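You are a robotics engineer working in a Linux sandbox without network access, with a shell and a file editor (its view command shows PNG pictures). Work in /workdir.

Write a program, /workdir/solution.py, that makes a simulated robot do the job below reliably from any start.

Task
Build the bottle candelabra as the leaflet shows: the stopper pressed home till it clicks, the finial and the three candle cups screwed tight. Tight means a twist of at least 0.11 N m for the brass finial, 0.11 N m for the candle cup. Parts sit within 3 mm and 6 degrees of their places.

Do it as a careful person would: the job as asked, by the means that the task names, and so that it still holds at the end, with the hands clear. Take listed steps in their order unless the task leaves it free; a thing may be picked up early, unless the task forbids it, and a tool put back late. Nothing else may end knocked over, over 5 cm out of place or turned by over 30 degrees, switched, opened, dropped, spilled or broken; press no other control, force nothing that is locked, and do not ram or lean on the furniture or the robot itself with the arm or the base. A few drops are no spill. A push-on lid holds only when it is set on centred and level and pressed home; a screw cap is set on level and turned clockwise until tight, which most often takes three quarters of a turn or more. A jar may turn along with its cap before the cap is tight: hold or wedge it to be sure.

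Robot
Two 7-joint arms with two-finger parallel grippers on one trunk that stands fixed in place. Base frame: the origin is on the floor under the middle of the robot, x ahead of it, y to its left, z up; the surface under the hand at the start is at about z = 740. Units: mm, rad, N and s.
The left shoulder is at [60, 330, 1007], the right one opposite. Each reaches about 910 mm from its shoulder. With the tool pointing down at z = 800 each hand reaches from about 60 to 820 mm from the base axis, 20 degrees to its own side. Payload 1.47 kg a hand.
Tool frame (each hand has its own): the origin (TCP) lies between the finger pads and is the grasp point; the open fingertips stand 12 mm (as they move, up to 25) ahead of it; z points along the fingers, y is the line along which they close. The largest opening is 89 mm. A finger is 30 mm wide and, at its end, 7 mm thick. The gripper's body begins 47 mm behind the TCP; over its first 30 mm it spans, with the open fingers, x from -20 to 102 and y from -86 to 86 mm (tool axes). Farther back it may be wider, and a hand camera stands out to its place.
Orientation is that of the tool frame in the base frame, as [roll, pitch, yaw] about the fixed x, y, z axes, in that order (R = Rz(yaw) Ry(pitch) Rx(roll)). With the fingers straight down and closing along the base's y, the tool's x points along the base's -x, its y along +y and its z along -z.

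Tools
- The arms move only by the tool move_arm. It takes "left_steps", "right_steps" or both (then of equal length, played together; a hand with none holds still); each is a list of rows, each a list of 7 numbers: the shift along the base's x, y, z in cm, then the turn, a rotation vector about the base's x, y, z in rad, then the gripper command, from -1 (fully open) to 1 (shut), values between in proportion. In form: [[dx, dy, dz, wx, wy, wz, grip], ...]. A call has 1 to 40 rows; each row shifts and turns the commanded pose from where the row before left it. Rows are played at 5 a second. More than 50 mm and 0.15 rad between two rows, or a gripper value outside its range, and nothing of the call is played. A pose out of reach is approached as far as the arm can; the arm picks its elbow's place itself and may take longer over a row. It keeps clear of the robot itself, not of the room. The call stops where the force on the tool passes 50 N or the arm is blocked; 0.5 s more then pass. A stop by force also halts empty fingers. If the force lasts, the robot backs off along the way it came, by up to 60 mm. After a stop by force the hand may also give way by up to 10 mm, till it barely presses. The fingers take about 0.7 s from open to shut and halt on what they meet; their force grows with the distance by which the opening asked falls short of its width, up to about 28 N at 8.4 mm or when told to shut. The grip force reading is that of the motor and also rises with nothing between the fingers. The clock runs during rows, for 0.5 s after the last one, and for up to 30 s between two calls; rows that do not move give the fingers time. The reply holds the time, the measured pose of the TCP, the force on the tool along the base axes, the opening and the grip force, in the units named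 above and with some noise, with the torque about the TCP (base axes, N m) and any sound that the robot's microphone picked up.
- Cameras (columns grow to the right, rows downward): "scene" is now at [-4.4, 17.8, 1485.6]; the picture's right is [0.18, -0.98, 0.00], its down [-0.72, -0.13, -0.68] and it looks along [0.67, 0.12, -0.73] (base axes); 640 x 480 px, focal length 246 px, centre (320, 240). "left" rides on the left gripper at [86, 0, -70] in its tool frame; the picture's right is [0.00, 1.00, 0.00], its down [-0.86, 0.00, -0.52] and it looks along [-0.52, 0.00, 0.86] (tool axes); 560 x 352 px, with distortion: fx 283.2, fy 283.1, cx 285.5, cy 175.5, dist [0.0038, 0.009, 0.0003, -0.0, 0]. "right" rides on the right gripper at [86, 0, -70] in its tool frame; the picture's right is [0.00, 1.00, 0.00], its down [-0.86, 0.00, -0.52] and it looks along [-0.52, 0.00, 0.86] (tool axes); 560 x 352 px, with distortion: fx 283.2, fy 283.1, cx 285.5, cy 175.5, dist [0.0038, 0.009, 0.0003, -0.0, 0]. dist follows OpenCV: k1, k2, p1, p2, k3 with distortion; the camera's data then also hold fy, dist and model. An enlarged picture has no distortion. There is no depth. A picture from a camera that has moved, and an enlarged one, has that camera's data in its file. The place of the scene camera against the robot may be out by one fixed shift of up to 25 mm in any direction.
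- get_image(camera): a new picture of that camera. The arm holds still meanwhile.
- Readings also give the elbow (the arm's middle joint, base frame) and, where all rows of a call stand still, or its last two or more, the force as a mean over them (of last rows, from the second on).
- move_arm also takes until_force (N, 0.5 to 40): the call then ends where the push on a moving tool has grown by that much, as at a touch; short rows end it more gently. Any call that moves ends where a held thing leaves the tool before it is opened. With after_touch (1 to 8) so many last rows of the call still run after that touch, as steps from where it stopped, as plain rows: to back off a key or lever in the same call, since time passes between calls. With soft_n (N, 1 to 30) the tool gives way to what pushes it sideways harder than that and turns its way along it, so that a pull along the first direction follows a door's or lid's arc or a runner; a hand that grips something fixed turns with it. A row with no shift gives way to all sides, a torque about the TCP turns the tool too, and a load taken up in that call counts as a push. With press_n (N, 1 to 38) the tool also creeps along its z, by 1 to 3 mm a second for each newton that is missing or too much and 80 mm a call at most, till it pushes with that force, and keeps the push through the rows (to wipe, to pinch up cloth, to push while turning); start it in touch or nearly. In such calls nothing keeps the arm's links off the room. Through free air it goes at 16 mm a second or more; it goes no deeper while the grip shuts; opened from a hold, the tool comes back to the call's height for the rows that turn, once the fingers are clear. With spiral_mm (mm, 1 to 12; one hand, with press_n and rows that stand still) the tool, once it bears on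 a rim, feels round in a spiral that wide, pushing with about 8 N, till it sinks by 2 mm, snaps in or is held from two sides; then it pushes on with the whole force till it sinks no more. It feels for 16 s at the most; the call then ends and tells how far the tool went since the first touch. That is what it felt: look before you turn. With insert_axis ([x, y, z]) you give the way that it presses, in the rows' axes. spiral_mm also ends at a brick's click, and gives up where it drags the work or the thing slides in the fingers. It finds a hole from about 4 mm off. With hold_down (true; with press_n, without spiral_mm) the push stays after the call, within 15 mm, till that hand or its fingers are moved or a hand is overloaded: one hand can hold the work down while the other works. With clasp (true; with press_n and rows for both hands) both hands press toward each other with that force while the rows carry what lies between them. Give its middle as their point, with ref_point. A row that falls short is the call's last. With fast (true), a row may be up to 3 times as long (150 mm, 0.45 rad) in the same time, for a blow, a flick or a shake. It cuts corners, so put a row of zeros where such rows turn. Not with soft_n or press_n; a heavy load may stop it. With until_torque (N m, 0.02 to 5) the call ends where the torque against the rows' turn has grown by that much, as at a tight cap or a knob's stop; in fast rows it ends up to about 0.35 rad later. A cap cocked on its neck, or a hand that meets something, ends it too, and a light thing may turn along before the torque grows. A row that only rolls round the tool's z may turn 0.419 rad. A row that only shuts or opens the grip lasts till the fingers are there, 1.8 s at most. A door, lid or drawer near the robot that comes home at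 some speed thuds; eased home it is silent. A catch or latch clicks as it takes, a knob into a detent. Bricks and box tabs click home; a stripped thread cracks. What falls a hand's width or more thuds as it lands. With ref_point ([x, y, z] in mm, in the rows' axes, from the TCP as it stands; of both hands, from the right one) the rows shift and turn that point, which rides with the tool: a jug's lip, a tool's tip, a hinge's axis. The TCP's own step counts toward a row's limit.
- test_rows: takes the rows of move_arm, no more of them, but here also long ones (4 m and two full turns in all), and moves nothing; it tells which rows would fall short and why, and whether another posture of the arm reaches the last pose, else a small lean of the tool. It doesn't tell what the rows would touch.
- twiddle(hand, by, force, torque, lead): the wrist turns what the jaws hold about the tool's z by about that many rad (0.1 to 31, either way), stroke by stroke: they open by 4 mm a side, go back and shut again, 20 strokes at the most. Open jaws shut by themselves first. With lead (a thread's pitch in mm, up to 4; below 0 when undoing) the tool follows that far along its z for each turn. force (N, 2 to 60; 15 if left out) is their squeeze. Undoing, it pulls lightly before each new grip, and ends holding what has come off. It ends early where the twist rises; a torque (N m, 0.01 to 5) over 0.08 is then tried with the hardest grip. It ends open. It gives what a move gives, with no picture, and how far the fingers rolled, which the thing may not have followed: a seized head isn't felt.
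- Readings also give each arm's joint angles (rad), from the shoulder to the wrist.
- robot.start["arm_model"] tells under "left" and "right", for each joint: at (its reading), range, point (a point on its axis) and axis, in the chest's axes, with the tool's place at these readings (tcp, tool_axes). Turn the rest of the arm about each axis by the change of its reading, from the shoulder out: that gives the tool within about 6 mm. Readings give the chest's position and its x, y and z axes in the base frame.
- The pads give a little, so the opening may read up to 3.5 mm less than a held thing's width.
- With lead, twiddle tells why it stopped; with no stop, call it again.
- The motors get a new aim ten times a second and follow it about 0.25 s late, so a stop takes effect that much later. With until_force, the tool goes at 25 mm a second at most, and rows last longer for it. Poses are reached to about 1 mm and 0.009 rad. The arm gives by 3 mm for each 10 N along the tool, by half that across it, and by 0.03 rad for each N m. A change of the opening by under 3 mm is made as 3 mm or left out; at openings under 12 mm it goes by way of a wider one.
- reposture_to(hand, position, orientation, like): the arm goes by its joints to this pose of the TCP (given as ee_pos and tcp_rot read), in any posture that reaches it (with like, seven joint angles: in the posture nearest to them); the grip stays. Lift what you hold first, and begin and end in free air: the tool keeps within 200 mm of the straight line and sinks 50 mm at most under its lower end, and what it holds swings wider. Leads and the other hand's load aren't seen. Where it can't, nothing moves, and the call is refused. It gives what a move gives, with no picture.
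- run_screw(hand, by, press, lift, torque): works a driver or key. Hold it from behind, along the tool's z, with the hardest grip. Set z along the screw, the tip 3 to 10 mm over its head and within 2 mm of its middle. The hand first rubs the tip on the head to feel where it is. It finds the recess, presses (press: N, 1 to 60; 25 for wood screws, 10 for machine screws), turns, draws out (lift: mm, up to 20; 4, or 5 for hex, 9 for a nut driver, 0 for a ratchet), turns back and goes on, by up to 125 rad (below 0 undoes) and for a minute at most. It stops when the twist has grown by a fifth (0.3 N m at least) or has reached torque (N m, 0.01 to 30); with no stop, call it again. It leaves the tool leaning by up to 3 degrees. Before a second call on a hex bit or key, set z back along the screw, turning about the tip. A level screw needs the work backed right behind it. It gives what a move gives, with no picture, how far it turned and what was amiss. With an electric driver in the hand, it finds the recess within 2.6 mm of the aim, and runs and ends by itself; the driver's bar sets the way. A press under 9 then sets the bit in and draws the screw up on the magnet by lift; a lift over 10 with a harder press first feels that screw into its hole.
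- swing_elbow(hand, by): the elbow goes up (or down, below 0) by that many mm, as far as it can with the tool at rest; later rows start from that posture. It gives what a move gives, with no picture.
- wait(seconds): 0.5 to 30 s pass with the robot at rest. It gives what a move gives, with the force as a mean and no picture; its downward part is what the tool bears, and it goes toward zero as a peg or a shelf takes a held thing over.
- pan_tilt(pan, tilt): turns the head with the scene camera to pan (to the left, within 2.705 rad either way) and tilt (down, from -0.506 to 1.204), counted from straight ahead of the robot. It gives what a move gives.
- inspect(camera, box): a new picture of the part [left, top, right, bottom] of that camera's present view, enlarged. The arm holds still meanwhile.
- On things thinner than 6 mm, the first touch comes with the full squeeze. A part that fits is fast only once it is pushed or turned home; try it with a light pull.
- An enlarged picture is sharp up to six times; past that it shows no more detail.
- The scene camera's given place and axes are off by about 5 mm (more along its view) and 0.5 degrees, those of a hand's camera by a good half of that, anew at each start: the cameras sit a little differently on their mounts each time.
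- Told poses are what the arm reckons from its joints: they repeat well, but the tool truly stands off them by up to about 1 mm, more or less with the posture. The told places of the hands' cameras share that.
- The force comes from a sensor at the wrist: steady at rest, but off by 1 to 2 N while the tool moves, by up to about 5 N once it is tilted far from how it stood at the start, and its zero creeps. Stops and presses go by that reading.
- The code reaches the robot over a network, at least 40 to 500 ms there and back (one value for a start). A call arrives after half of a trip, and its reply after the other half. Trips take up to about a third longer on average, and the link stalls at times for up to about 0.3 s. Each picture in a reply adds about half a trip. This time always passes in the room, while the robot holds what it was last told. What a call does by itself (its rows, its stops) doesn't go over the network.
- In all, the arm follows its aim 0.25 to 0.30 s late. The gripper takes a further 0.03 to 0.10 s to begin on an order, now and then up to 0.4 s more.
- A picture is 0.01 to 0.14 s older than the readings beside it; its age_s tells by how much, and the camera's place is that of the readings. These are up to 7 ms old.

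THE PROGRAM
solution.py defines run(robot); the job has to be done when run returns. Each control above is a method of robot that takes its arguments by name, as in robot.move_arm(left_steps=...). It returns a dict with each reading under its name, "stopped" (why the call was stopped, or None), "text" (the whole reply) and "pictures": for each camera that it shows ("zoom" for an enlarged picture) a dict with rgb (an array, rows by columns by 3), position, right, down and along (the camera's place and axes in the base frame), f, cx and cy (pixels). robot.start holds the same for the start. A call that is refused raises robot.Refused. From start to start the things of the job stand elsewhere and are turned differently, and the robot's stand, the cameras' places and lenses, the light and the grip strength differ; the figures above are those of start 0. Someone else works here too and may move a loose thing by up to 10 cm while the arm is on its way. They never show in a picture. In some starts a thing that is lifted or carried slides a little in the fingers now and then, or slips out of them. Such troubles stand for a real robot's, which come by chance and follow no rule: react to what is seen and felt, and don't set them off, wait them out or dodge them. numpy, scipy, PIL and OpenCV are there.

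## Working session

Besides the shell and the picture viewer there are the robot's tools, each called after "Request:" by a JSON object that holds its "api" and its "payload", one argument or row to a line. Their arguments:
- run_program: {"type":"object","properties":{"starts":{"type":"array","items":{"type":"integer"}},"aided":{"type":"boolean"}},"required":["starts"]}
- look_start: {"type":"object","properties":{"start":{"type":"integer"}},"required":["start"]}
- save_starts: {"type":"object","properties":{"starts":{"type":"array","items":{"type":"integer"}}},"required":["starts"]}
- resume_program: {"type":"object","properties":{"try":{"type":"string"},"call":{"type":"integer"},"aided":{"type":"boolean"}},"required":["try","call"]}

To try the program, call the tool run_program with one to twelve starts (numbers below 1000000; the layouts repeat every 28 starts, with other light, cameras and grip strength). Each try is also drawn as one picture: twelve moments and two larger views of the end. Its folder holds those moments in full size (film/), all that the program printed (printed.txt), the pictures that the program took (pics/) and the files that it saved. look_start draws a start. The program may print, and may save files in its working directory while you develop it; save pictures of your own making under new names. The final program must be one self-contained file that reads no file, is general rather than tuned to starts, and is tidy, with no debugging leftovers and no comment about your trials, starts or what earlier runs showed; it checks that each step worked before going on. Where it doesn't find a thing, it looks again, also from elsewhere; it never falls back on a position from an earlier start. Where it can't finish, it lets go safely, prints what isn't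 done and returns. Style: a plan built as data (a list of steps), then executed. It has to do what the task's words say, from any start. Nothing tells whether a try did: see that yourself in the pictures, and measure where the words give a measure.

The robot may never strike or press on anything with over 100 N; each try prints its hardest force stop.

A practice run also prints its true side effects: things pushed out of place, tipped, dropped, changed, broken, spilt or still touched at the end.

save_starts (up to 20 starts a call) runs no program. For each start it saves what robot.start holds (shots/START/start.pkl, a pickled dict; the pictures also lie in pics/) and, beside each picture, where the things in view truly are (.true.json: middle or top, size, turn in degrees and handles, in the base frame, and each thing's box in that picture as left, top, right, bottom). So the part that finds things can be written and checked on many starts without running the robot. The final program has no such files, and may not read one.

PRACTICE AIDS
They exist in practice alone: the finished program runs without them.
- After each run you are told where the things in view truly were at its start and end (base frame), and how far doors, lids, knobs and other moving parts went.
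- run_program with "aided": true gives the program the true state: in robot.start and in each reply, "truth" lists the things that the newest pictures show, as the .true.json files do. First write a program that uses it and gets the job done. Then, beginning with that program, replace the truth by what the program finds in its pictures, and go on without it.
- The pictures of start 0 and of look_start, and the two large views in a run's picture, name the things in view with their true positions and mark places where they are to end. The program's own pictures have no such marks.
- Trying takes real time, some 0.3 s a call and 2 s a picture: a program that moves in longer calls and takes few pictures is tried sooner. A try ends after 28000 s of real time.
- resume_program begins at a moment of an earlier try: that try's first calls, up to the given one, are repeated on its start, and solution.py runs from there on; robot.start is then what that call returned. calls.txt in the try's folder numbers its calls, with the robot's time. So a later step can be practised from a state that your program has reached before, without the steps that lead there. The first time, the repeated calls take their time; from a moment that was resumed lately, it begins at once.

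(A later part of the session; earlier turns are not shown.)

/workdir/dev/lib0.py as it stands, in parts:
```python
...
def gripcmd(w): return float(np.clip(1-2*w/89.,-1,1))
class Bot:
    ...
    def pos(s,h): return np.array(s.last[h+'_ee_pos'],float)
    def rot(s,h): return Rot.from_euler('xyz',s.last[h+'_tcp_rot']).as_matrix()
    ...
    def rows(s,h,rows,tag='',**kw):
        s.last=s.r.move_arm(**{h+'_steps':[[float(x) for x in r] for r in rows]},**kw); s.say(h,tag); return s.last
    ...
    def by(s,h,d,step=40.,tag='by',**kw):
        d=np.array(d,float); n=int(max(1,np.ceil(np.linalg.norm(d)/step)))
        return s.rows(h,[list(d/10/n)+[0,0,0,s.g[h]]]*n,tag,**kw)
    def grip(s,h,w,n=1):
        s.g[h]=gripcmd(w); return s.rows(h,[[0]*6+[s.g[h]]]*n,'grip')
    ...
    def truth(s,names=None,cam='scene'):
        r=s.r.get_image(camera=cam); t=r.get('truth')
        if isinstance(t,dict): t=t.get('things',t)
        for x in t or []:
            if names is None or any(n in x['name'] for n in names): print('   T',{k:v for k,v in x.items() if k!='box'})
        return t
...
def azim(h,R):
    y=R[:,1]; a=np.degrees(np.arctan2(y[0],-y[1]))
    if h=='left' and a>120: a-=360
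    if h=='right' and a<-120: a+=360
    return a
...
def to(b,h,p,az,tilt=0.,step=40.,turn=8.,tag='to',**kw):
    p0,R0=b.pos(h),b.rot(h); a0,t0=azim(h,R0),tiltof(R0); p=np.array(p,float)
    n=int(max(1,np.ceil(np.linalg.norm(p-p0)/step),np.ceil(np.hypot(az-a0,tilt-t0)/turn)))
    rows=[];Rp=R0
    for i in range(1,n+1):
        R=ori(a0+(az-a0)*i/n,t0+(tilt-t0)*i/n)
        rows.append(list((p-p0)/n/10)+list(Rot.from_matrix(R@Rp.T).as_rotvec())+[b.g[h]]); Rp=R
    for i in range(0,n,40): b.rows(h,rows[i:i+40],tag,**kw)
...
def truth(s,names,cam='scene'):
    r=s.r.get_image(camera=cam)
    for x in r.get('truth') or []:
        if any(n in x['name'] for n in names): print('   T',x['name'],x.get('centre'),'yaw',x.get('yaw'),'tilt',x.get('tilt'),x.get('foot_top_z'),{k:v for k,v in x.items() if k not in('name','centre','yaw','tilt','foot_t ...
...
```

Request:
{"api": "resume_program", "payload": {
  "try": "runs/009_start1",
  "call": 84,
  "aided": true
}}

```text
start 1: the program ran to its end; ended at 185 s after 21 calls; force stops 0; side effects: none; picture: runs/010_start1/film.png
truly, at the start (base frame, mm): small banded bottle middle [710.0, 210.0, 824.0], turned 0.0 degrees; three-armed bracket middle [663.0, 315.0, 775.0], turned -90.0 degrees; drip pan middle [575.0, -65.0, 754.0], turned 0.0 degrees; short red candle middle [725.0, -80.0, 784.0], turned 0.0 degrees; drip pan middle [575.0, -143.0, 754.0], turned 0.0 degrees; short red candle middle [725.0, -145.0, 784.0], turned 0.0 degrees; drip pan middle [575.0, -221.0, 754.0], turned 0.0 degrees; short red candle middle [725.0, -210.0, 784.0], turned 0.0 degrees; brass stopper middle [575.0, 205.0, 779.0], turned 0.0 degrees; brass finial middle [570.0, 135.0, 765.0], turned 0.0 degrees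; candle cup middle [647.0, -75.0, 765.0], turned 0.0 degrees; candle cup middle [647.0, -145.0, 765.0], turned 0.0 degrees; candle cup middle [647.0, -215.0, 765.0], turned 0.0 degrees; work board middle [650.0, 70.0, 756.0], turned -90.0 degrees; iron foot middle [685.0, 70.0, 766.0], turned -90.0 degrees
truly, at the end (base frame, mm): small banded bottle middle [685.0, 69.0, 834.0], turned -74.0 degrees; three-armed bracket middle [689.0, 52.0, 939.0], turned -168.0 degrees; drip pan middle [575.0, -65.0, 754.0], turned 0.0 degrees; short red candle middle [725.0, -80.0, 784.0], turned 0.0 degrees; drip pan middle [575.0, -143.0, 754.0], turned 0.0 degrees; short red candle middle [725.0, -145.0, 784.0], turned 0.0 degrees; drip pan middle [575.0, -221.0, 754.0], turned 0.0 degrees; short red candle middle [725.0, -210.0, 784.0], turned 0.0 degrees; brass stopper middle [685.0, 69.0, 915.0], turned -74.0 degrees; brass finial middle [685.0, 69.0, 956.0], turned 63.0 degrees; candle cup middle [647.0, -75.0, 765.0], turned 0.0 degrees; candle cup middle [647.0, -145.0, 765.0], turned 0.0 degrees; candle cup middle [647.0, -215.0, 765.0], turned 0.0 degrees; iron foot middle [685.0, 70.0, 766.0], turned -90.0 degrees; work board middle [650.0, 70.0, 756.0], turned -90.0 degrees; green fabric paint middle [930.0, -120.0, 779.0], turned -90.0 degrees
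p=[685.1  69.5 967.5] az=-179.2 t=-0.1 r=0.1 F=[0.6, 0.4, 2.5] T=[0.03, 0.02, 0.02] w=21.8 gf=28.1 q4=0.80  
   T three-armed bracket [703.0, 68.0, 939.0] yaw -91.0 tilt 0 [920.0, 959.0] 
   T brass finial [685.0, 69.0, 958.0] yaw -119.0 tilt 0 [942.0, 974.0] 
[121.1] grip l p=[685.1  69.5 966.3] az=-179.2 t=0.0 r=0.1 F=[-0.1, -0.1, 0.1] T=[0.03, -0.01, 0.0] w=32.0 gf=0.1 q4=0.80  
[123.5] back l p=[685.3  69.3 967.3] az=4.4 t=0.0 r=0.1 F=[0.8, -0.4, -0.1] T=[0.06, 0.11, 0.01] w=32.0 gf=0.0 q4=0.80  
[125.5] grip l p=[684.6  69.6 966.3] az=4.2 t=-0.1 r=0.0 F=[-0.4, 0.3, 0.1] T=[0.03, 0.02, 0.0] w=21.8 gf=28.1 q4=0.81  
[126.9] turn l p=[685.5  69.7 966.2] az=-25.8 t=0.1 r=-0.1 F=[-0.4, 1.3, 4.3] T=[0.11, 0.01, 0.02] w=21.8 gf=27.5 q4=0.81  
[128.3] turn l p=[685.3  69.8 966.1] az=-55.7 t=0.3 r=-0.3 F=[-0.7, 1.2, 4.1] T=[0.07, 0.07, 0.02] w=21.8 gf=27.8 q4=0.83  
[129.7] turn l p=[685.2  70.1 966.1] az=-85.5 t=0.2 r=-0.3 F=[0.5, 0.7, 3.3] T=[0.03, 0.0, 0.01] w=21.8 gf=28.0 q4=0.83  
[131.1] turn l p=[685.3  69.7 966. ] az=-114.9 t=0.1 r=-0.2 F=[0.4, 0.9, 3.5] T=[0.04, 0.02, 0.03] w=21.8 gf=27.9 q4=0.82  
[132.5] turn l p=[685.5  69.3 966. ] az=-144.8 t=-0.1 r=0.0 F=[0.6, 0.7, 3.8] T=[0.06, 0.03, 0.02] w=21.8 gf=28.1 q4=0.80  
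[133.9] turn l p=[685.4  69.6 965.9] az=-174.6 t=-0.1 r=-0.0 F=[0.5, 0.5, 4.1] T=[0.04, 0.05, 0.02] w=21.8 gf=27.9 q4=0.81  
   T three-armed bracket [702.0, 68.0, 939.0] yaw -92.0 tilt 1 [919.0, 959.0] 
   T brass finial [684.0, 69.0, 958.0] yaw 63.0 tilt 1 [942.0, 974.0] 
[135.5] grip l p=[685.3  69.6 965.7] az=-174.8 t=-0.1 r=0.0 F=[0.0, 0.2, 0.1] T=[-0.01, 0.0, 0.0] w=32.0 gf=0.0 q4=0.81  
[137.8] back l p=[685.3  69.8 963.8] az=8.8 t=-0.1 r=0.1 F=[0.1, 0.0, -0.1] T=[0.01, 0.02, 0.0] w=32.0 gf=0.1 q4=0.81  
[157.8] tw l p=[685.3  69.8 962.8] az=-171.2 t=-0.5 r=0.1 F=[-0.1, 0.1, 0.0] T=[-0.01, -0.01, 0.0] w=33.9 gf=0.1 q4=0.84  ['fingers rolled: 6.283', 'strokes: 3']
, tilt: [0.098, 0.805]
fingers rolled: 6.283
strokes: 3
   T three-armed bracket [703.0, 68.0, 939.0] yaw -93.0 tilt 0 [920.0, 958.0] 
   T brass finial [686.0, 70.0, 957.0] yaw 63.0 tilt 0 [941.0, 973.0] 
[184.8] tw l p=[685.4  69.7 961.9] az=-171.3 t=-0.4 r=0.0 F=[-0.2, 0.1, -0.1] T=[-0.02, -0.02, 0.0] w=32.8 gf=0.1 q4=0.84  ['fingers rolled: 6.283', 'strokes: 3']
, tilt: [0.098, 0.805]
fingers rolled: 6.283
strokes: 3
   T three-armed bracket [689.0, 52.0, 939.0] yaw -168.0 tilt 0 [920.0, 958.0] 
   T brass finial [685.0, 69.0, 956.0] yaw 63.0 tilt 0 [940.0, 972.0]
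```

```bash
cd /workdir; tail -3 runs/010_start1/calls.txt; cat > dev/e7.py <<'E'
def run(robot):
    b=Bot(robot)
    h='left'; b.g[h]=gripcmd(33); b.g['right']=-1.
    b.rows(h,[[0,0,0,0,0,.4,b.g[h]]]*8,'back')
    to(b,h,[685,69.5,965.5],30)
    b.grip(h,0)
    for P in (3,10,16,22):
        b.rows(h,[[0,0,0,0,0,0,1]]*8,f'press{P}',press_n=P)
        for k in range(4):
            b.rows(h,[[0,0,0,0,0,-.05,1]]*4,f'turn{P}',press_n=P)
        b.truth(['finial','bottle'])
E
cat dev/lib0.py dev/e7.py > solution.py
```

```text
103 157.9 s get_image
104 184.8 s twiddle
105 184.8 s get_image
```

Request:
{"api": "resume_program", "payload": {
  "try": "runs/010_start1",
  "call": 105,
  "aided": true
}}

```text
start 1: the program ran to its end; ended at 221 s after 27 calls; force stops 0; side effects: candle finial is still touched; picture: runs/011_start1/film.png
truly, at the start (base frame, mm): small banded bottle middle [710.0, 210.0, 824.0], turned 0.0 degrees; three-armed bracket middle [663.0, 315.0, 775.0], turned -90.0 degrees; drip pan middle [575.0, -65.0, 754.0], turned 0.0 degrees; short red candle middle [725.0, -80.0, 784.0], turned 0.0 degrees; drip pan middle [575.0, -143.0, 754.0], turned 0.0 degrees; short red candle middle [725.0, -145.0, 784.0], turned 0.0 degrees; drip pan middle [575.0, -221.0, 754.0], turned 0.0 degrees; short red candle middle [725.0, -210.0, 784.0], turned 0.0 degrees; brass stopper middle [575.0, 205.0, 779.0], turned 0.0 degrees; brass finial middle [570.0, 135.0, 765.0], turned 0.0 degrees; candle cup middle [647.0, -75.0, 765.0], turned 0.0 degrees; candle cup middle [647.0, -145.0, 765.0], turned 0.0 degrees; candle cup middle [647.0, -215.0, 765.0], turned 0.0 degrees; work board middle [650.0, 70.0, 756.0], turned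 -90.0 degrees; iron foot middle [685.0, 70.0, 766.0], turned -90.0 degrees
truly, at the end (base frame, mm): small banded bottle middle [686.0, 69.0, 834.0], turned -75.0 degrees; three-armed bracket middle [689.0, 51.0, 939.0], turned -168.0 degrees; drip pan middle [575.0, -65.0, 754.0], turned 0.0 degrees; short red candle middle [725.0, -80.0, 784.0], turned 0.0 degrees; drip pan middle [575.0, -143.0, 754.0], turned 0.0 degrees; short red candle middle [725.0, -145.0, 784.0], turned 0.0 degrees; drip pan middle [575.0, -221.0, 754.0], turned 0.0 degrees; short red candle middle [725.0, -210.0, 784.0], turned 0.0 degrees; brass stopper middle [686.0, 68.0, 915.0], turned -75.0 degrees; brass finial middle [686.0, 68.0, 955.0], turned -117.0 degrees; candle cup middle [647.0, -75.0, 765.0], turned 0.0 degrees; candle cup middle [647.0, -145.0, 765.0], turned 0.0 degrees; candle cup middle [647.0, -215.0, 765.0], turned 0.0 degrees; iron foot middle [685.0, 69.0, 766.0], turned -90.0 degrees; work board middle [650.0, 70.0, 756.0], turned -90.0 degrees; green fabric paint middle [930.0, -120.0, 779.0], turned -90.0 degrees
e [686.0, 69.0, 834.0] yaw -74.0 tilt 0 [759.0, 909.0] 
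   T brass finial [686.0, 69.0, 956.0] yaw 17.0 tilt 0 [940.0, 972.0] 
[199.6] press10 l p=[684.8  69.6 965.5] az=-15.8 t=0.6 r=-0.1 F=[-1.7, 1.4, 9.5] T=[0.03, 0.02, 0.0] w=21.1 gf=28.2 q4=0.85  
[201.1] turn10 l p=[685.2  69.1 965.6] az=-27.2 t=0.5 r=0.0 F=[-1.5, 1.5, 10.2] T=[0.06, 0.02, 0.02] w=21.1 gf=27.7 q4=0.84  
[202.5] turn10 l p=[684.9  69.3 965.5] az=-38.6 t=0.6 r=-0.1 F=[-0.7, 1.8, 10.2] T=[0.01, -0.03, 0.02] w=21.1 gf=27.8 q4=0.85  
[203.9] turn10 l p=[685.   69.  965.6] az=-50.1 t=0.3 r=-0.2 F=[-0.6, 1.4, 9.7] T=[-0.07, -0.03, 0.02] w=21.1 gf=27.5 q4=0.83  
[205.3] turn10 l p=[685.2  69.3 965.5] az=-61.7 t=0.3 r=-0.2 F=[-0.7, 1.6, 9.5] T=[-0.04, -0.01, 0.02] w=21.1 gf=27.6 q4=0.83  
   T small banded bottle [686.0, 69.0, 834.0] yaw -75.0 tilt 0 [759.0, 909.0] 
   T brass finial [686.0, 68.0, 956.0] yaw -28.0 tilt 0 [940.0, 972.0] 
[207.6] press16 l p=[685.4  69.5 965.4] az=-61.8 t=0.5 r=-0.3 F=[-1.7, 2.0, 15.6] T=[-0.01, 0.07, 0.0] w=21.1 gf=27.9 q4=0.84  
[209.0] turn16 l p=[685.9  69.8 965.3] az=-73.1 t=0.5 r=-0.5 F=[-1.6, 2.1, 15.4] T=[-0.06, 0.02, 0.02] w=21.1 gf=28.3 q4=0.85  
[210.5] turn16 l p=[685.6  69.8 965.3] az=-84.4 t=0.5 r=-0.8 F=[-1.2, 2.2, 16.1] T=[-0.1, 0.07, 0.01] w=21.1 gf=27.5 q4=0.86  
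[212.0] turn16 l p=[685.6  69.9 965.1] az=-95.8 t=0.4 r=-0.9 F=[-0.4, 2.1, 15.4] T=[-0.06, 0.08, 0.01] w=21.1 gf=27.9 q4=0.87  
[213.4] turn16 l p=[686.1  70.1 965. ] az=-107.4 t=0.1 r=-0.9 F=[-0.7, 1.8, 15.5] T=[-0.04, 0.14, 0.02] w=21.1 gf=28.5 q4=0.86  
   T small banded bottle [686.0, 69.0, 834.0] yaw -75.0 tilt 0 [759.0, 909.0] 
   T brass finial [686.0, 68.0, 955.0] yaw -73.0 tilt 0 [939.0, 972.0] 
[215.7] press22 l p=[686.1  69.8 963.4] az=-107.3 t=0.1 r=-1.1 F=[-1.6, 2.2, 21.1] T=[0.05, 0.1, -0.03] w=21.1 gf=28.2 q4=0.87  
[217.1] turn22 l p=[686.1  70.1 962.4] az=-118.7 t=0.0 r=-1.1 F=[-1.3, 2.4, 20.9] T=[0.04, 0.1, 0.02] w=20.7 gf=27.0 q4=0.87  
[218.5] turn22 l p=[686.3  70.  962.2] az=-130.2 t=-0.2 r=-1.1 F=[-1.2, 2.3, 21.8] T=[0.05, 0.12, 0.02] w=20.7 gf=27.8 q4=0.87  
[219.9] turn22 l p=[686.4  69.7 962. ] az=-141.7 t=-0.5 r=-1.0 F=[-1.1, 2.5, 21.9] T=[0.09, 0.09, 0.02] w=20.7 gf=28.8 q4=0.86  
[221.4] turn22 l p=[686.9  69.3 961.8] az=-153.0 t=-0.8 r=-0.8 F=[-1.3, 2.3, 22.0] T=[0.05, 0.07, 0.02] w=20.7 gf=27.7 q4=0.86  
   T small banded bottle [686.0, 69.0, 834.0] yaw -75.0 tilt 0 [759.0, 909.0] 
   T brass finial [686.0, 68.0, 955.0] yaw -117.0 tilt 0 [939.0, 971.0]
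```

```bash
cd /workdir; cat $(ls -d runs/* | tail -1)/printed.txt | head -14
```

```text
[187.1] back l p=[685.8  70.1 961.7] az=12.4 t=-0.7 r=0.2 F=[-0.7, -0.1, -0.1] T=[0.02, -0.11, 0.01] w=32.8 gf=0.1 q4=0.79  
[188.3] to l p=[684.1  68.8 965.7] az=29.9 t=-0.2 r=-0.0 F=[-0.2, 0.0, 0.0] T=[0.0, -0.02, 0.0] w=32.8 gf=0.1 q4=0.81  
[189.3] grip l p=[684.1  68.9 965.7] az=29.9 t=-0.2 r=-0.0 F=[-0.4, 0.4, 0.4] T=[0.01, -0.02, 0.0] w=21.1 gf=27.8 q4=0.81  
[191.6] press3 l p=[684.   69.  965.7] az=29.9 t=-0.1 r=-0.0 F=[-0.4, 0.5, 2.8] T=[0.0, 0.0, 0.0] w=21.1 gf=27.2 q4=0.81  
[193.1] turn3 l p=[684.3  69.6 965.6] az=18.4 t=0.0 r=0.1 F=[-1.4, 0.1, 3.6] T=[0.05, 0.04, 0.02] w=21.1 gf=27.9 q4=0.82  
[194.5] turn3 l p=[683.9  69.7 965.6] az=7.1 t=0.2 r=0.1 F=[-0.8, 0.6, 3.1] T=[0.03, 0.04, 0.02] w=21.1 gf=28.3 q4=0.84  
[195.9] turn3 l p=[683.9  69.9 965.5] az=-4.4 t=0.2 r=0.0 F=[-0.5, 0.7, 3.6] T=[0.01, 0.03, 0.02] w=21.1 gf=28.2 q4=0.84  
[197.3] turn3 l p=[684.1  69.5 965.6] az=-15.7 t=0.2 r=-0.1 F=[-0.4, 1.2, 2.6] T=[0.04, 0.01, 0.01] w=21.1 gf=27.5 q4=0.83  
   T small banded bottle [686.0, 69.0, 834.0] yaw -74.0 tilt 0 [759.0, 909.0] 
   T brass finial [686.0, 69.0, 956.0] yaw 17.0 tilt 0 [940.0, 972.0] 
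[199.6] press10 l p=[684.8  69.6 965.5] az=-15.8 t=0.6 r=-0.1 F=[-1.7, 1.4, 9.5] T=[0.03, 0.02, 0.0] w=21.1 gf=28.2 q4=0.85  
[201.1] turn10 l p=[685.2  69.1 965.6] az=-27.2 t=0.5 r=0.0 F=[-1.5, 1.5, 10.2] T=[0.06, 0.02, 0.02] w=21.1 gf=27.7 q4=0.84  
[202.5] turn10 l p=[684.9  69.3 965.5] az=-38.6 t=0.6 r=-0.1 F=[-0.7, 1.8, 10.2] T=[0.01, -0.03, 0.02] w=21.1 gf=27.8 q4=0.85  
[203.9] turn10 l p=[685.   69.  965.6] az=-50.1 t=0.3 r=-0.2 F=[-0.6, 1.4, 9.7] T=[-0.07, -0.03, 0.02] w=21.1 gf=27.5 q4=0.83  
```

```bash
cd /workdir; tail -2 runs/011_start1/calls.txt; cat > dev/e8.py <<'E'
def run(robot):
    b=Bot(robot)
    h='left'; b.g[h]=1.; b.g['right']=-1.
    b.by(h,[0,0,6.5])
    z=964.5
    for k in range(9):
        b.grip(h,32)
        a=azim(h,b.rot(h)); n=int(np.ceil(np.radians(110-a)/.41))
        b.rows(h,[[0,0,0,0,0,np.radians(110-a)/n,b.g[h]]]*n,'back')
        to(b,h,[685.5,69.3,z],110)
        b.grip(h,0)
        b.rows(h,[[0,0,0,0,0,-.2,1]]*24,'turn',press_n=7,until_torque=.08)
        z=b.pos(h)[2]
        if b.last['stopped']: break
    print(b.last['text'].split('head pan')[1])
    b.truth(['finial','bottle','bracket'])
    for P in (7,14):
        for k in range(6):
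            b.rows(h,[[0,0,0,0,0,-.04,1]]*3,f'turn{P}',press_n=P)
        b.truth(['finial','bottle','bracket'])
E
cat dev/lib0.py dev/e8.py > solution.py
```

```text
131 221.4 s move_arm
132 221.4 s get_image
```

Request:
{"api": "resume_program", "payload": {
  "try": "runs/011_start1",
  "call": 132,
  "aided": true
}}

```text
start 1: the program ran to its end; ended at 369 s after 61 calls; force stops 0; side effects: candle arms is still touched; picture: runs/012_start1/film.png
truly, at the start (base frame, mm): small banded bottle middle [710.0, 210.0, 824.0], turned 0.0 degrees; three-armed bracket middle [663.0, 315.0, 775.0], turned -90.0 degrees; drip pan middle [575.0, -65.0, 754.0], turned 0.0 degrees; short red candle middle [725.0, -80.0, 784.0], turned 0.0 degrees; drip pan middle [575.0, -143.0, 754.0], turned 0.0 degrees; short red candle middle [725.0, -145.0, 784.0], turned 0.0 degrees; drip pan middle [575.0, -221.0, 754.0], turned 0.0 degrees; short red candle middle [725.0, -210.0, 784.0], turned 0.0 degrees; brass stopper middle [575.0, 205.0, 779.0], turned 0.0 degrees; brass finial middle [570.0, 135.0, 765.0], turned 0.0 degrees; candle cup middle [647.0, -75.0, 765.0], turned 0.0 degrees; candle cup middle [647.0, -145.0, 765.0], turned 0.0 degrees; candle cup middle [647.0, -215.0, 765.0], turned 0.0 degrees; work board middle [650.0, 70.0, 756.0], turned -90.0 degrees; iron foot middle [685.0, 70.0, 766.0], turned -90.0 degrees
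truly, at the end (base frame, mm): small banded bottle middle [684.0, 69.0, 834.0], turned -140.0 degrees; three-armed bracket middle [663.0, 73.0, 939.0], turned 80.0 degrees; drip pan middle [575.0, -65.0, 754.0], turned 0.0 degrees; short red candle middle [725.0, -80.0, 784.0], turned 0.0 degrees; drip pan middle [575.0, -143.0, 754.0], turned 0.0 degrees; short red candle middle [725.0, -145.0, 784.0], turned 0.0 degrees; drip pan middle [575.0, -221.0, 754.0], turned 0.0 degrees; short red candle middle [725.0, -210.0, 784.0], turned 0.0 degrees; brass stopper middle [682.0, 69.0, 916.0], turned -140.0 degrees; brass finial middle [681.0, 70.0, 956.0], turned 177.0 degrees; candle cup middle [647.0, -75.0, 765.0], turned 0.0 degrees; candle cup middle [647.0, -145.0, 765.0], turned 0.0 degrees; candle cup middle [647.0, -215.0, 765.0], turned 0.0 degrees; iron foot middle [685.0, 69.0, 766.0], turned -90.0 degrees; work board middle [650.0, 70.0, 756.0], turned -90.0 degrees; green fabric paint middle [930.0, -120.0, 779.0], turned -90.0 degrees
=0.5 q4=0.83  
[347.5] grip l p=[684.5  68.7 957.9] az=109.6 t=0.0 r=-0.0 F=[1.3, 0.2, 2.7] T=[0.03, -0.07, 0.01] w=26.1 gf=27.5 q4=0.84  
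[355.7] turn l p=[685.3  68.7 957.8] az=-165.3 t=-0.1 r=-0.3 F=[0.9, 1.1, 6.8] T=[0.12, 0.09, 0.05] w=26.1 gf=28.1 q4=0.85  
, tilt: [0.098, 0.805]
   T small banded bottle [686.0, 69.0, 834.0] yaw -138.0 tilt 1 [759.0, 910.0] 
   T three-armed bracket [671.0, 56.0, 939.0] yaw 135.0 tilt 1 [919.0, 960.0] 
   T brass finial [684.0, 68.0, 956.0] yaw 179.0 tilt 1 [939.0, 972.0] 
[357.0] turn7 l p=[685.1  68.8 957.7] az=-172.1 t=-0.1 r=-0.1 F=[1.3, 0.8, 6.7] T=[0.14, 0.02, 0.05] w=26.1 gf=28.5 q4=0.84  
[358.2] turn7 l p=[685.9  68.9 957.8] az=-179.2 t=0.0 r=-0.1 F=[1.1, 1.2, 7.5] T=[0.14, 0.0, 0.04] w=26.1 gf=27.6 q4=0.82  
[359.6] turn7 l p=[685.6  68.4 957.8] az=-186.0 t=-0.1 r=-0.1 F=[1.7, 1.2, 6.5] T=[0.15, 0.04, 0.05] w=26.1 gf=28.0 q4=0.83  
[360.8] turn7 l p=[685.   68.8 957.9] az=-192.7 t=-0.2 r=-0.2 F=[1.5, 0.8, 7.7] T=[0.14, 0.0, 0.05] w=26.1 gf=28.1 q4=0.84  
[362.0] turn7 l p=[684.9  68.7 958. ] az=-199.8 t=0.1 r=-0.1 F=[1.7, 0.6, 6.0] T=[0.06, -0.07, 0.04] w=26.1 gf=28.4 q4=0.82  
[363.2] turn7 l p=[685.3  68.5 957.8] az=-206.7 t=-0.0 r=0.0 F=[1.8, 0.3, 7.0] T=[0.1, -0.06, 0.06] w=26.1 gf=27.8 q4=0.82  
   T small banded bottle [685.0, 69.0, 834.0] yaw -140.0 tilt 0 [759.0, 909.0] 
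   T three-armed bracket [666.0, 68.0, 939.0] yaw 94.0 tilt 0 [919.0, 959.0] 
   T brass finial [685.0, 69.0, 955.0] yaw 178.0 tilt 0 [939.0, 972.0] 
[364.5] turn14 l p=[685.9  68.3 957.3] az=-213.3 t=-0.4 r=0.2 F=[1.5, 0.7, 13.7] T=[0.11, -0.03, 0.06] w=26.1 gf=27.4 q4=0.82  
[365.7] turn14 l p=[684.7  68.1 957.6] az=-219.8 t=-0.6 r=-0.0 F=[2.9, 0.3, 14.3] T=[0.14, -0.18, 0.0] w=26.1 gf=28.1 q4=0.80  
[366.6] turn14 l p=[684.7  68.1 957.6] az=-219.8 t=-0.6 r=-0.0 F=[2.8, 0.3, 14.4] T=[0.13, -0.15, 0.0] w=26.1 gf=28.0 q4=0.80  
[367.4] turn14 l p=[683.2  68.9 957.8] az=-220.5 t=-0.7 r=-0.1 F=[3.1, -0.1, 15.7] T=[0.15, -0.17, 0.0] w=26.1 gf=27.3 q4=0.82  
[368.2] turn14 l p=[682.3  69.2 957.9] az=-220.5 t=-0.7 r=-0.1 F=[3.1, 0.0, 15.5] T=[0.12, -0.16, 0.0] w=26.1 gf=27.8 q4=0.83  
[369.0] turn14 l p=[681.7  69.  958. ] az=-220.7 t=-0.7 r=0.3 F=[2.9, -0.2, 15.5] T=[0.12, -0.14, 0.01] w=26.1 gf=27.8 q4=0.84  
   T small banded bottle [684.0, 69.0, 834.0] yaw -140.0 tilt 1 [759.0, 910.0] 
   T three-armed bracket [663.0, 73.0, 939.0] yaw 80.0 tilt 1 [918.0, 960.0] 
   T brass finial [681.0, 70.0, 956.0] yaw 177.0 tilt 1 [940.0, 972.0]
```

```bash
cd /workdir; cat $(ls -d runs/* | tail -1)/printed.txt | grep -E "turn |to l|T " | head -22 | cut -c1-230
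```

```text
[227.7] to l p=[684.4  70.  958.4] az=109.6 t=0.2 r=-0.7 F=[-0.2, 0.2, 0.1] T=[-0.03, -0.04, 0.0] w=32.4 gf=0.2 q4=0.81  
[237.3] turn l p=[683.9  69.6 958.1] az=-165.6 t=0.3 r=-0.9 F=[-0.9, -0.5, 6.4] T=[-0.02, 0.0, 0.02] w=25.0 gf=27.9 q4=0.87  
[243.5] to l p=[685.3  69.6 958. ] az=109.9 t=-0.1 r=-0.0 F=[-0.1, -1.3, 4.7] T=[-0.06, 0.02, 0.01] w=32.4 gf=0.1 q4=0.84  
[250.3] turn l p=[685.3  70.7 959. ] az=-165.5 t=0.1 r=-0.5 F=[1.1, 0.1, 6.9] T=[-0.12, -0.05, 0.02] w=25.0 gf=26.8 q4=0.85  
[256.2] to l p=[685.5  68.9 956.5] az=109.5 t=0.1 r=-0.2 F=[-0.1, 0.4, -0.1] T=[-0.05, -0.01, 0.0] w=32.4 gf=0.1 q4=0.83  
[265.4] turn l p=[685.1  69.  957.4] az=-165.6 t=-0.2 r=-0.0 F=[1.0, 0.7, 7.7] T=[0.03, 0.02, 0.03] w=25.7 gf=28.2 q4=0.84  
[271.1] to l p=[685.2  69.6 956.1] az=110.3 t=0.1 r=-0.2 F=[-0.9, 0.6, 3.4] T=[-0.02, 0.06, -0.01] w=32.4 gf=0.3 q4=0.83  
[279.1] turn l p=[685.9  68.  957.5] az=-164.8 t=-0.2 r=-0.4 F=[-1.1, -0.3, 7.7] T=[-0.12, -0.03, 0.04] w=26.1 gf=27.4 q4=0.84  
[284.4] to l p=[685.6  69.6 957.2] az=109.9 t=-0.2 r=0.1 F=[-1.0, 1.6, 6.7] T=[-0.1, 0.15, -0.03] w=32.0 gf=1.1 q4=0.85  
[294.6] turn l p=[684.6  68.7 958.1] az=-165.0 t=-0.2 r=-0.5 F=[-1.6, -0.2, 7.3] T=[-0.09, 0.07, 0.03] w=25.0 gf=27.7 q4=0.86  
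[300.1] to l p=[684.8  69.3 956.1] az=110.1 t=0.2 r=-0.0 F=[1.7, -0.3, 2.8] T=[0.01, -0.03, -0.01] w=32.8 gf=0.8 q4=0.84  
[308.7] turn l p=[685.2  70.1 957.8] az=-164.5 t=-0.2 r=-0.2 F=[1.2, 0.6, 7.0] T=[0.09, 0.06, 0.03] w=25.0 gf=28.3 q4=0.85  
[314.6] to l p=[684.7  68.9 957.6] az=109.8 t=0.0 r=-0.1 F=[0.6, -1.4, 5.5] T=[-0.05, -0.07, -0.03] w=32.4 gf=0.5 q4=0.84  
[324.7] turn l p=[685.2  71.1 958.5] az=-165.2 t=-0.2 r=-0.5 F=[1.3, 0.5, 7.6] T=[-0.01, 0.03, 0.01] w=25.0 gf=27.8 q4=0.86  
[330.4] to l p=[684.9  69.9 957.3] az=110.0 t=-0.2 r=-0.0 F=[-0.2, 1.1, 3.4] T=[-0.01, 0.05, 0.01] w=32.4 gf=0.8 q4=0.85  
[340.6] turn l p=[684.6  68.4 958. ] az=-165.7 t=-0.1 r=-0.2 F=[-1.4, 0.2, 7.1] T=[0.02, 0.03, 0.04] w=26.1 gf=28.1 q4=0.85  
[346.5] to l p=[685.2  68.9 956.6] az=109.7 t=0.0 r=-0.2 F=[1.1, 0.0, 2.0] T=[0.04, -0.03, 0.01] w=32.4 gf=0.5 q4=0.83  
[355.7] turn l p=[685.3  68.7 957.8] az=-165.3 t=-0.1 r=-0.3 F=[0.9, 1.1, 6.8] T=[0.12, 0.09, 0.05] w=26.1 gf=28.1 q4=0.85  
   T small banded bottle [686.0, 69.0, 834.0] yaw -138.0 tilt 1 [759.0, 910.0] 
   T three-armed bracket [671.0, 56.0, 939.0] yaw 135.0 tilt 1 [919.0, 960.0] 
   T brass finial [684.0, 68.0, 956.0] yaw 179.0 tilt 1 [939.0, 972.0] 
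   T small banded bottle [685.0, 69.0, 834.0] yaw -140.0 tilt 0 [759.0, 909.0] 
```

```bash
cd /workdir; head -14 runs/012_start1/printed.txt | cut -c1-200; cat > dev/e9.py <<'E'
def run(robot):
    b=Bot(robot)
    h='left'
    to(b,'right',[450,-250,1080],60,30)
    to(b,h,[560,30,800],-60)
    b.grip(h,30)
    Z=lambda n=1:[[0]*6+[b.g[h]]]*n
    to(b,h,[560,30,776],-60)
    b.rows(h,Z(10),'press15',press_n=15)
    b.rows(h,Z(3),'still')
    b.by(h,[0,0,10],tag='up10')
    b.by(h,[0,0,10],tag='up10')
    to(b,h,[560,30,776],-60)
    b.rows(h,Z(10),'press15',press_n=15)
    b.grip(h,40)
    b.rows(h,Z(3),'still')
    b.rows(h,[[0,0,0,0,0,.2,b.g[h]]]*2,'roll')
    b.by(h,[0,0,10],tag='up10')
    b.by(h,[0,0,10],tag='up10')
    b.grip(h,30)
    to(b,h,[560,30,780],-60)
    b.by(h,[0,0,-10],tag='down10',step=2)
    b.rows(h,Z(3),'still')
    b.by(h,[0,0,10],tag='up10')
    b.by(h,[0,0,-20],tag='until',step=2,until_force=10)
    b.by(h,[0,0,10],tag='up10')
    to(b,h,[560,30,850],-60)
    to(b,h,[500,330,1000],-60)
    h='right'
    to(b,h,[757,70,1000],30,40)
    rng=np.random.default_rng(0)
    cmd=b.pos(h)
    for k in range(24):
        d=np.zeros(3) if k%4==0 else rng.normal(size=3)*[.3,1,3][k%4-1]
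        cmd=cmd+d
        b.rows(h,[list(d/10)+[0,0,0,-1]]+Z(k//12*3),'small'); print('      d',d,'err',b.pos(h)-cmd)
    for az in (-30,-20,-10,0,10,50,60,70,80,90):
        rows=[]; 
        R0=b.rot(h); w=np.radians(az-30)
        r=robot.test_rows(right_steps=[[0,0,0,0,0,w,-1]]); print(az,r['text'][:300].replace('\n',' | '))
E
sed -i 's/Z=lambda n=1:\[\[0\]\*6+\[b.g\[h\]\]\]\*n/Z=lambda n=1:[[0]*6+[b.g[h]]]*n/' dev/e9.py; cat dev/lib0.py dev/e9.py > solution.py
```

```text
[222.3] by l p=[686.6  69.3 962. ] az=-153.0 t=-0.7 r=-0.6 F=[0.4, 1.4, 14.3] T=[0.01, -0.1, -0.02] w=20.7 gf=28.3 q4=0.85  
[223.8] grip l p=[686.5  69.5 961.9] az=-153.0 t=-0.7 r=-0.6 F=[-0.2, 0.2, 0.1] T=[-0.04, -0.04, 0.0] w=32.4 gf=0.1 q4=0.86  
[226.8] back l p=[685.7  68.5 956.2] az=110.2 t=-0.4 r=0.6 F=[1.0, -0.1, 6.7] T=[0.05, -0.1, -0.01] w=32.8 gf=1.5 q4=0.87  
[227.7] to l p=[684.4  70.  958.4] az=109.6 t=0.2 r=-0.7 F=[-0.2, 0.2, 0.1] T=[-0.03, -0.04, 0.0] w=32.4 gf=0.2 q4=0.81  
[228.7] grip l p=[684.5  70.2 958.6] az=109.6 t=0.2 r=-0.7 F=[0.4, 0.4, 0.2] T=[-0.02, -0.04, 0.0] w=25.0 gf=28.3 q4=0.81  
[237.3] turn l p=[683.9  69.6 958.1] az=-165.6 t=0.3 r=-0.9 F=[-0.9, -0.5, 6.4] T=[-0.02, 0.0, 0.02] w=25.0 gf=27.9 q4=0.87  
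[239.6] grip l p=[683.5  69.3 957.5] az=-165.7 t=0.4 r=-0.8 F=[0.0, 0.2, 0.0] T=[-0.04, 0.01, -0.01] w=32.4 gf=0.1 q4=0.87  
[242.7] back l p=[684.4  68.7 957.9] az=110.6 t=0.2 r=-0.5 F=[0.0, -1.1, 5.6] T=[-0.05, -0.14, -0.05] w=32.4 gf=0.6 q4=0.81  
[243.5] to l p=[685.3  69.6 958. ] az=109.9 t=-0.1 r=-0.0 F=[-0.1, -1.3, 4.7] T=[-0.06, 0.02, 0.01] w=32.4 gf=0.1 q4=0.84  
[244.7] grip l p=[685.1  70.1 959.1] az=109.9 t=-0.0 r=-0.0 F=[-0.3, -0.7, 6.6] T=[0.02, 0.11, 0.01] w=25.0 gf=27.5 q4=0.84  
[250.3] turn l p=[685.3  70.7 959. ] az=-165.5 t=0.1 r=-0.5 F=[1.1, 0.1, 6.9] T=[-0.12, -0.05, 0.02] w=25.0 gf=26.8 q4=0.85  
[252.2] grip l p=[685.4  71.2 958.4] az=-165.9 t=0.3 r=-0.6 F=[-0.1, 0.2, 0.1] T=[-0.03, -0.01, 0.0] w=32.4 gf=0.1 q4=0.85  
[255.2] back l p=[685.7  71.  957.4] az=110.9 t=0.0 r=0.0 F=[0.2, -0.7, 3.6] T=[-0.05, -0.07, -0.01] w=32.4 gf=0.2 q4=0.84  
[256.2] to l p=[685.5  68.9 956.5] az=109.5 t=0.1 r=-0.2 F=[-0.1, 0.4, -0.1] T=[-0.05, -0.01, 0.0] w=32.4 gf=0.1 q4=0.83  
```

Request:
{"api": "run_program", "payload": {
  "starts": [1]
}}

```text
start 1: the program ran to its end; ended at 67 s after 59 calls; force stops 0; side effects: none; picture: runs/013_start1/film.png
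truly, at the start (base frame, mm): small banded bottle middle [710.0, 210.0, 824.0], turned 0.0 degrees; three-armed bracket middle [663.0, 315.0, 775.0], turned -90.0 degrees; drip pan middle [575.0, -65.0, 754.0], turned 0.0 degrees; short red candle middle [725.0, -80.0, 784.0], turned 0.0 degrees; drip pan middle [575.0, -143.0, 754.0], turned 0.0 degrees; short red candle middle [725.0, -145.0, 784.0], turned 0.0 degrees; drip pan middle [575.0, -221.0, 754.0], turned 0.0 degrees; short red candle middle [725.0, -210.0, 784.0], turned 0.0 degrees; brass stopper middle [575.0, 205.0, 779.0], turned 0.0 degrees; brass finial middle [570.0, 135.0, 765.0], turned 0.0 degrees; candle cup middle [647.0, -75.0, 765.0], turned 0.0 degrees; candle cup middle [647.0, -145.0, 765.0], turned 0.0 degrees; candle cup middle [647.0, -215.0, 765.0], turned 0.0 degrees; work board middle [650.0, 70.0, 756.0], turned -90.0 degrees; iron foot middle [685.0, 70.0, 766.0], turned -90.0 degrees
truly, at the end (base frame, mm): small banded bottle middle [710.0, 210.0, 824.0], turned 0.0 degrees; three-armed bracket middle [663.0, 315.0, 775.0], turned -90.0 degrees; drip pan middle [575.0, -65.0, 754.0], turned 0.0 degrees; short red candle middle [725.0, -80.0, 784.0], turned 0.0 degrees; drip pan middle [575.0, -143.0, 754.0], turned 0.0 degrees; short red candle middle [725.0, -145.0, 784.0], turned 0.0 degrees; drip pan middle [575.0, -221.0, 754.0], turned 0.0 degrees; short red candle middle [725.0, -210.0, 784.0], turned 0.0 degrees; brass stopper middle [575.0, 205.0, 779.0], turned 0.0 degrees; brass finial middle [570.0, 135.0, 765.0], turned 0.0 degrees; candle cup middle [647.0, -75.0, 765.0], turned 0.0 degrees; candle cup middle [647.0, -145.0, 765.0], turned 0.0 degrees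; candle cup middle [647.0, -215.0, 765.0], turned 0.0 degrees; iron foot middle [685.0, 70.0, 766.0], turned -90.0 degrees; work board middle [650.0, 70.0, 756.0], turned -90.0 degrees; green fabric paint middle [930.0, -120.0, 779.0], turned -90.0 degrees
.62 0.64 1.07] err [ 0.01 -0.45 -0.92]
[56.0] small r p=[760.6  69.5 995.2] az=30.2 t=40.0 r=-0.2 F=[-0.5, 0.1, 0.3] T=[-0.03, -0.02, -0.03] w=88.9 gf=0.0 q4=1.12  
      d [0. 0. 0.] err [ 0.01 -0.45 -1.02]
[57.4] small r p=[760.6  69.5 995.2] az=30.2 t=40.0 r=-0.2 F=[-0.6, 0.0, 0.2] T=[0.0, -0.04, -0.02] w=88.9 gf=0.0 q4=1.12  
      d [-0.2  -0.04  0.24] err [ 0.21 -0.42 -1.25]
[58.8] small r p=[761.8  68.7 997.3] az=30.2 t=40.0 r=-0.2 F=[-0.3, 0.0, 0.0] T=[-0.01, -0.03, -0.02] w=88.9 gf=0.0 q4=1.11  
      d [ 1.49 -1.26  1.51] err [-0.09  0.04 -0.66]
[60.2] small r p=[765.2  70.6 997.8] az=30.2 t=40.0 r=-0.2 F=[-0.3, 0.0, 0.1] T=[0.0, -0.02, -0.02] w=88.9 gf=0.1 q4=1.08  
      d [4.04 2.34 0.79] err [-0.72 -0.4  -0.96]
[61.6] small r p=[765.2  70.6 997.8] az=30.2 t=40.0 r=-0.2 F=[-0.4, 0.0, 0.3] T=[0.0, -0.02, -0.02] w=88.9 gf=0.0 q4=1.08  
      d [0. 0. 0.] err [-0.72 -0.4  -0.96]
[63.1] small r p=[765.2  71.7 998.6] az=30.2 t=40.0 r=-0.2 F=[-0.3, -0.1, 0.3] T=[0.0, -0.01, -0.01] w=88.9 gf=0.1 q4=1.07  
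      d [-0.09  0.44  0.59] err [-0.63  0.26 -0.75]
[64.5] small r p=[767.1  73.  998.7] az=30.2 t=40.0 r=-0.2 F=[-0.5, -0.3, 0.2] T=[0.02, -0.02, -0.01] w=88.9 gf=0.0 q4=1.05  
      d [1.8  1.32 0.36] err [-0.53  0.25 -1.  ]
[65.9] small r p=[ 764.    72.3 1000.6] az=30.2 t=40.0 r=-0.2 F=[-0.4, -0.2, 0.2] T=[0.02, -0.02, 0.0] w=88.9 gf=0.1 q4=1.07  
      d [-3.62 -0.01  1.97] err [-0.01 -0.44 -1.07]
-30 right hand would fall short: row 1 (row 1: the arm is stretched; short by 1.0 mm and 0.314 rad; no clear posture reaches the last pose from here; it does with the tool turned by [0.349, -0.192, 0.332] rad about the base axes)
-20 right hand would fall short: row 1 (row 1: the arm is stretched; short by 1.0 mm and 0.14 rad; no clear posture reaches the last pose from here; it does with the tool turned by [0.384, -0.14, 0.332] rad about the base axes)
-10 every row is in reach
0 every row is in reach
10 every row is in reach
50 every row is in reach
60 every row is in reach
70 every row is in reach
80 right hand would fall short: row 1 (row 1: the arm is stretched; short by 1.0 mm and 0.14 rad; no clear posture reaches the last pose from here; it does with the tool turned by [0.314, -0.349, -0.244] rad about the base axes)
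90 right hand would fall short: row 1 (row 1: the arm is stretched; short by 1.0 mm and 0.332 rad; no clear posture reaches the last pose from here; it does with the tool turned by [0.367, -0.279, -0.244] rad about the base axes)
```

```bash
cd /workdir; f=$(ls -d runs/* | tail -1)/printed.txt; grep -v "small" $f | cut -c1-170 | head -50
```

```text
[3.9] to r p=[ 449.4 -250.8 1080.5] az=60.0 t=29.8 r=-0.1 F=[-0.4, 0.2, 0.3] T=[-0.04, -0.03, -0.02] w=88.9 gf=0.0 q4=2.34  
[7.5] to l p=[560.1  30.3 799.9] az=-60.0 t=-0.0 r=-0.1 F=[-0.3, -0.1, 0.4] T=[-0.01, -0.04, 0.01] w=88.9 gf=0.0 q4=1.74  
[8.8] grip l p=[559.5  31.  799.4] az=-60.0 t=0.0 r=-0.0 F=[-0.1, 0.2, 0.1] T=[-0.03, -0.01, -0.01] w=29.6 gf=0.0 q4=1.75  
[9.6] to l p=[560.7  29.8 777.2] az=-60.0 t=-0.0 r=-0.1 F=[-0.2, -0.2, 0.2] T=[0.02, -0.02, 0.0] w=29.6 gf=0.1 q4=1.75  
[12.2] press15 l p=[561.1  30.2 773.2] az=-60.0 t=0.0 r=0.1 F=[-6.0, 4.7, 15.6] T=[0.09, 0.27, -0.03] w=30.4 gf=1.5 q4=1.74  
[13.5] still l p=[561.1  30.2 773.2] az=-60.0 t=0.0 r=0.1 F=[-5.9, 4.7, 15.7] T=[0.1, 0.29, -0.03] w=30.4 gf=2.0 q4=1.74  
[14.3] up10 l p=[560.4  30.3 774.5] az=-60.0 t=0.0 r=-0.0 F=[0.0, 0.1, 0.2] T=[-0.01, 0.0, 0.0] w=29.6 gf=0.1 q4=1.75  
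[15.1] up10 l p=[560.   30.5 785. ] az=-60.0 t=0.0 r=-0.0 F=[0.0, 0.2, 0.0] T=[-0.02, 0.01, 0.0] w=29.6 gf=0.1 q4=1.75  
[15.9] to l p=[560.8  29.2 775.7] az=-60.0 t=-0.0 r=-0.1 F=[0.1, 0.2, 0.1] T=[-0.03, 0.02, 0.0] w=29.6 gf=0.1 q4=1.74  
[18.5] press15 l p=[561.1  29.3 773.3] az=-60.0 t=0.0 r=0.1 F=[-5.9, 4.5, 15.5] T=[0.09, 0.29, -0.05] w=30.4 gf=1.7 q4=1.74  
[19.9] grip l p=[561.   29.3 773.5] az=-60.0 t=-0.1 r=0.0 F=[0.0, 0.2, 0.1] T=[-0.03, 0.01, 0.0] w=39.8 gf=0.1 q4=1.74  
[21.1] still l p=[561.   29.3 773.5] az=-60.0 t=-0.1 r=0.0 F=[0.0, 0.1, 0.2] T=[-0.01, 0.01, 0.01] w=39.8 gf=0.1 q4=1.74  
[22.2] roll l p=[564.5  28.6 772.8] az=-37.0 t=0.6 r=-0.0 F=[2.0, 0.5, 11.1] T=[0.12, 0.06, -0.11] w=40.6 gf=1.3 q4=1.74  
[23.0] up10 l p=[560.   29.5 774.3] az=-37.0 t=0.1 r=0.2 F=[0.1, 0.2, 0.1] T=[-0.03, 0.02, 0.0] w=39.8 gf=0.1 q4=1.74  
[23.8] up10 l p=[560.1  29.9 784.8] az=-37.0 t=0.1 r=0.2 F=[0.0, 0.2, 0.0] T=[-0.03, 0.01, 0.0] w=39.8 gf=0.0 q4=1.74  
[24.8] grip l p=[560.1  29.9 784.8] az=-37.0 t=0.1 r=0.2 F=[0.0, 0.1, 0.0] T=[-0.02, 0.01, 0.0] w=29.6 gf=0.0 q4=1.74  
[26.0] to l p=[560.4  30.  780.1] az=-59.9 t=-0.2 r=-0.2 F=[0.3, 0.4, -0.4] T=[-0.07, 0.04, 0.01] w=29.6 gf=0.1 q4=1.74  
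[27.6] down10 l p=[560.9  29.4 773.2] az=-59.8 t=-0.1 r=0.0 F=[-2.5, 2.0, 5.7] T=[-0.05, 0.08, -0.02] w=30.0 gf=1.1 q4=1.74  
[28.9] still l p=[560.9  29.4 773.2] az=-59.8 t=-0.1 r=0.0 F=[-2.4, 1.9, 5.6] T=[-0.05, 0.09, -0.02] w=30.0 gf=0.7 q4=1.74  
[29.7] up10 l p=[559.9  29.4 779.4] az=-59.7 t=-0.2 r=-0.1 F=[0.0, 0.1, 0.0] T=[-0.01, 0.01, 0.01] w=29.6 gf=0.1 q4=1.74  
[31.8] until l p=[560.9  29.2 773.3] az=-59.8 t=-0.2 r=-0.1 F=[-0.3, 0.5, 0.7] T=[-0.04, 0.02, 0.0] w=29.6 gf=0.1 q4=1.74 stopped in row 8 (left hand): the force on the t
[32.6] up10 l p=[560.1  29.6 783.7] az=-59.7 t=-0.2 r=-0.1 F=[0.0, 0.1, 0.0] T=[0.0, 0.0, 0.0] w=29.6 gf=0.1 q4=1.74  
[33.6] to l p=[559.9  29.9 849.2] az=-60.3 t=-0.2 r=-0.1 F=[-0.2, -0.1, -0.1] T=[0.01, -0.02, -0.01] w=29.6 gf=0.1 q4=1.71  
[36.0] to l p=[ 499.   329.9 1000.3] az=-60.3 t=0.5 r=0.1 F=[0.1, 0.2, -0.4] T=[-0.02, 0.02, 0.0] w=29.6 gf=0.2 q4=2.08  
[39.0] to r p=[ 756.9   69.5 1000.9] az=30.1 t=39.9 r=-0.1 F=[-0.2, -0.1, 0.8] T=[-0.02, 0.01, -0.02] w=88.9 gf=0.0 q4=1.13  
      d [0. 0. 0.] err [-0.3  0.2 -1.4]
      d [ 0.04 -0.04  0.19] err [-0.24  0.14 -1.59]
      d [ 0.1  -0.54  0.36] err [-0.44  0.68 -0.55]
      d [ 3.91  2.84 -2.11] err [-0.45  0.13 -1.54]
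      d [0. 0. 0.] err [ 0.05  0.03 -1.24]
      d [-0.38 -0.19  0.01] err [-0.57  0.12 -1.25]
      d [-2.33 -0.22 -1.25] err [-0.45  0.24 -1.31]
      d [-2.2  -1.63 -0.95] err [-0.45  0.57 -0.76]
      d [0. 0. 0.] err [-0.25  0.17 -0.86]
      d [ 0.12  0.31 -0.04] err [-0.38 -0.14 -0.92]
      d [ 1.37 -0.67  0.35] err [-0.14 -0.27 -1.27]
      d [ 2.71  0.28 -2.23] err [-0.65 -0.26 -0.84]
      d [0. 0. 0.] err [-0.75 -0.16 -0.74]
      d [-0.28 -0.14  0.07] err [-0.48 -0.02 -0.81]
      d [-1.01 -0.21 -0.16] err [-0.37 -0.11 -0.85]
      d [1.62 0.64 1.07] err [ 0.01 -0.45 -0.92]
      d [0. 0. 0.] err [ 0.01 -0.45 -1.02]
      d [-0.2  -0.04  0.24] err [ 0.21 -0.42 -1.25]
      d [ 1.49 -1.26  1.51] err [-0.09  0.04 -0.66]
      d [4.04 2.34 0.79] err [-0.72 -0.4  -0.96]
      d [0. 0. 0.] err [-0.72 -0.4  -0.96]
      d [-0.09  0.44  0.59] err [-0.63  0.26 -0.75]
      d [1.8  1.32 0.36] err [-0.53  0.25 -1.  ]
      d [-3.62 -0.01  1.97] err [-0.01 -0.44 -1.07]
-30 right hand would fall short: row 1 (row 1: the arm is stretched; short by 1.0 mm and 0.314 rad; no clear posture reaches the last pose from here; it does with the too
```

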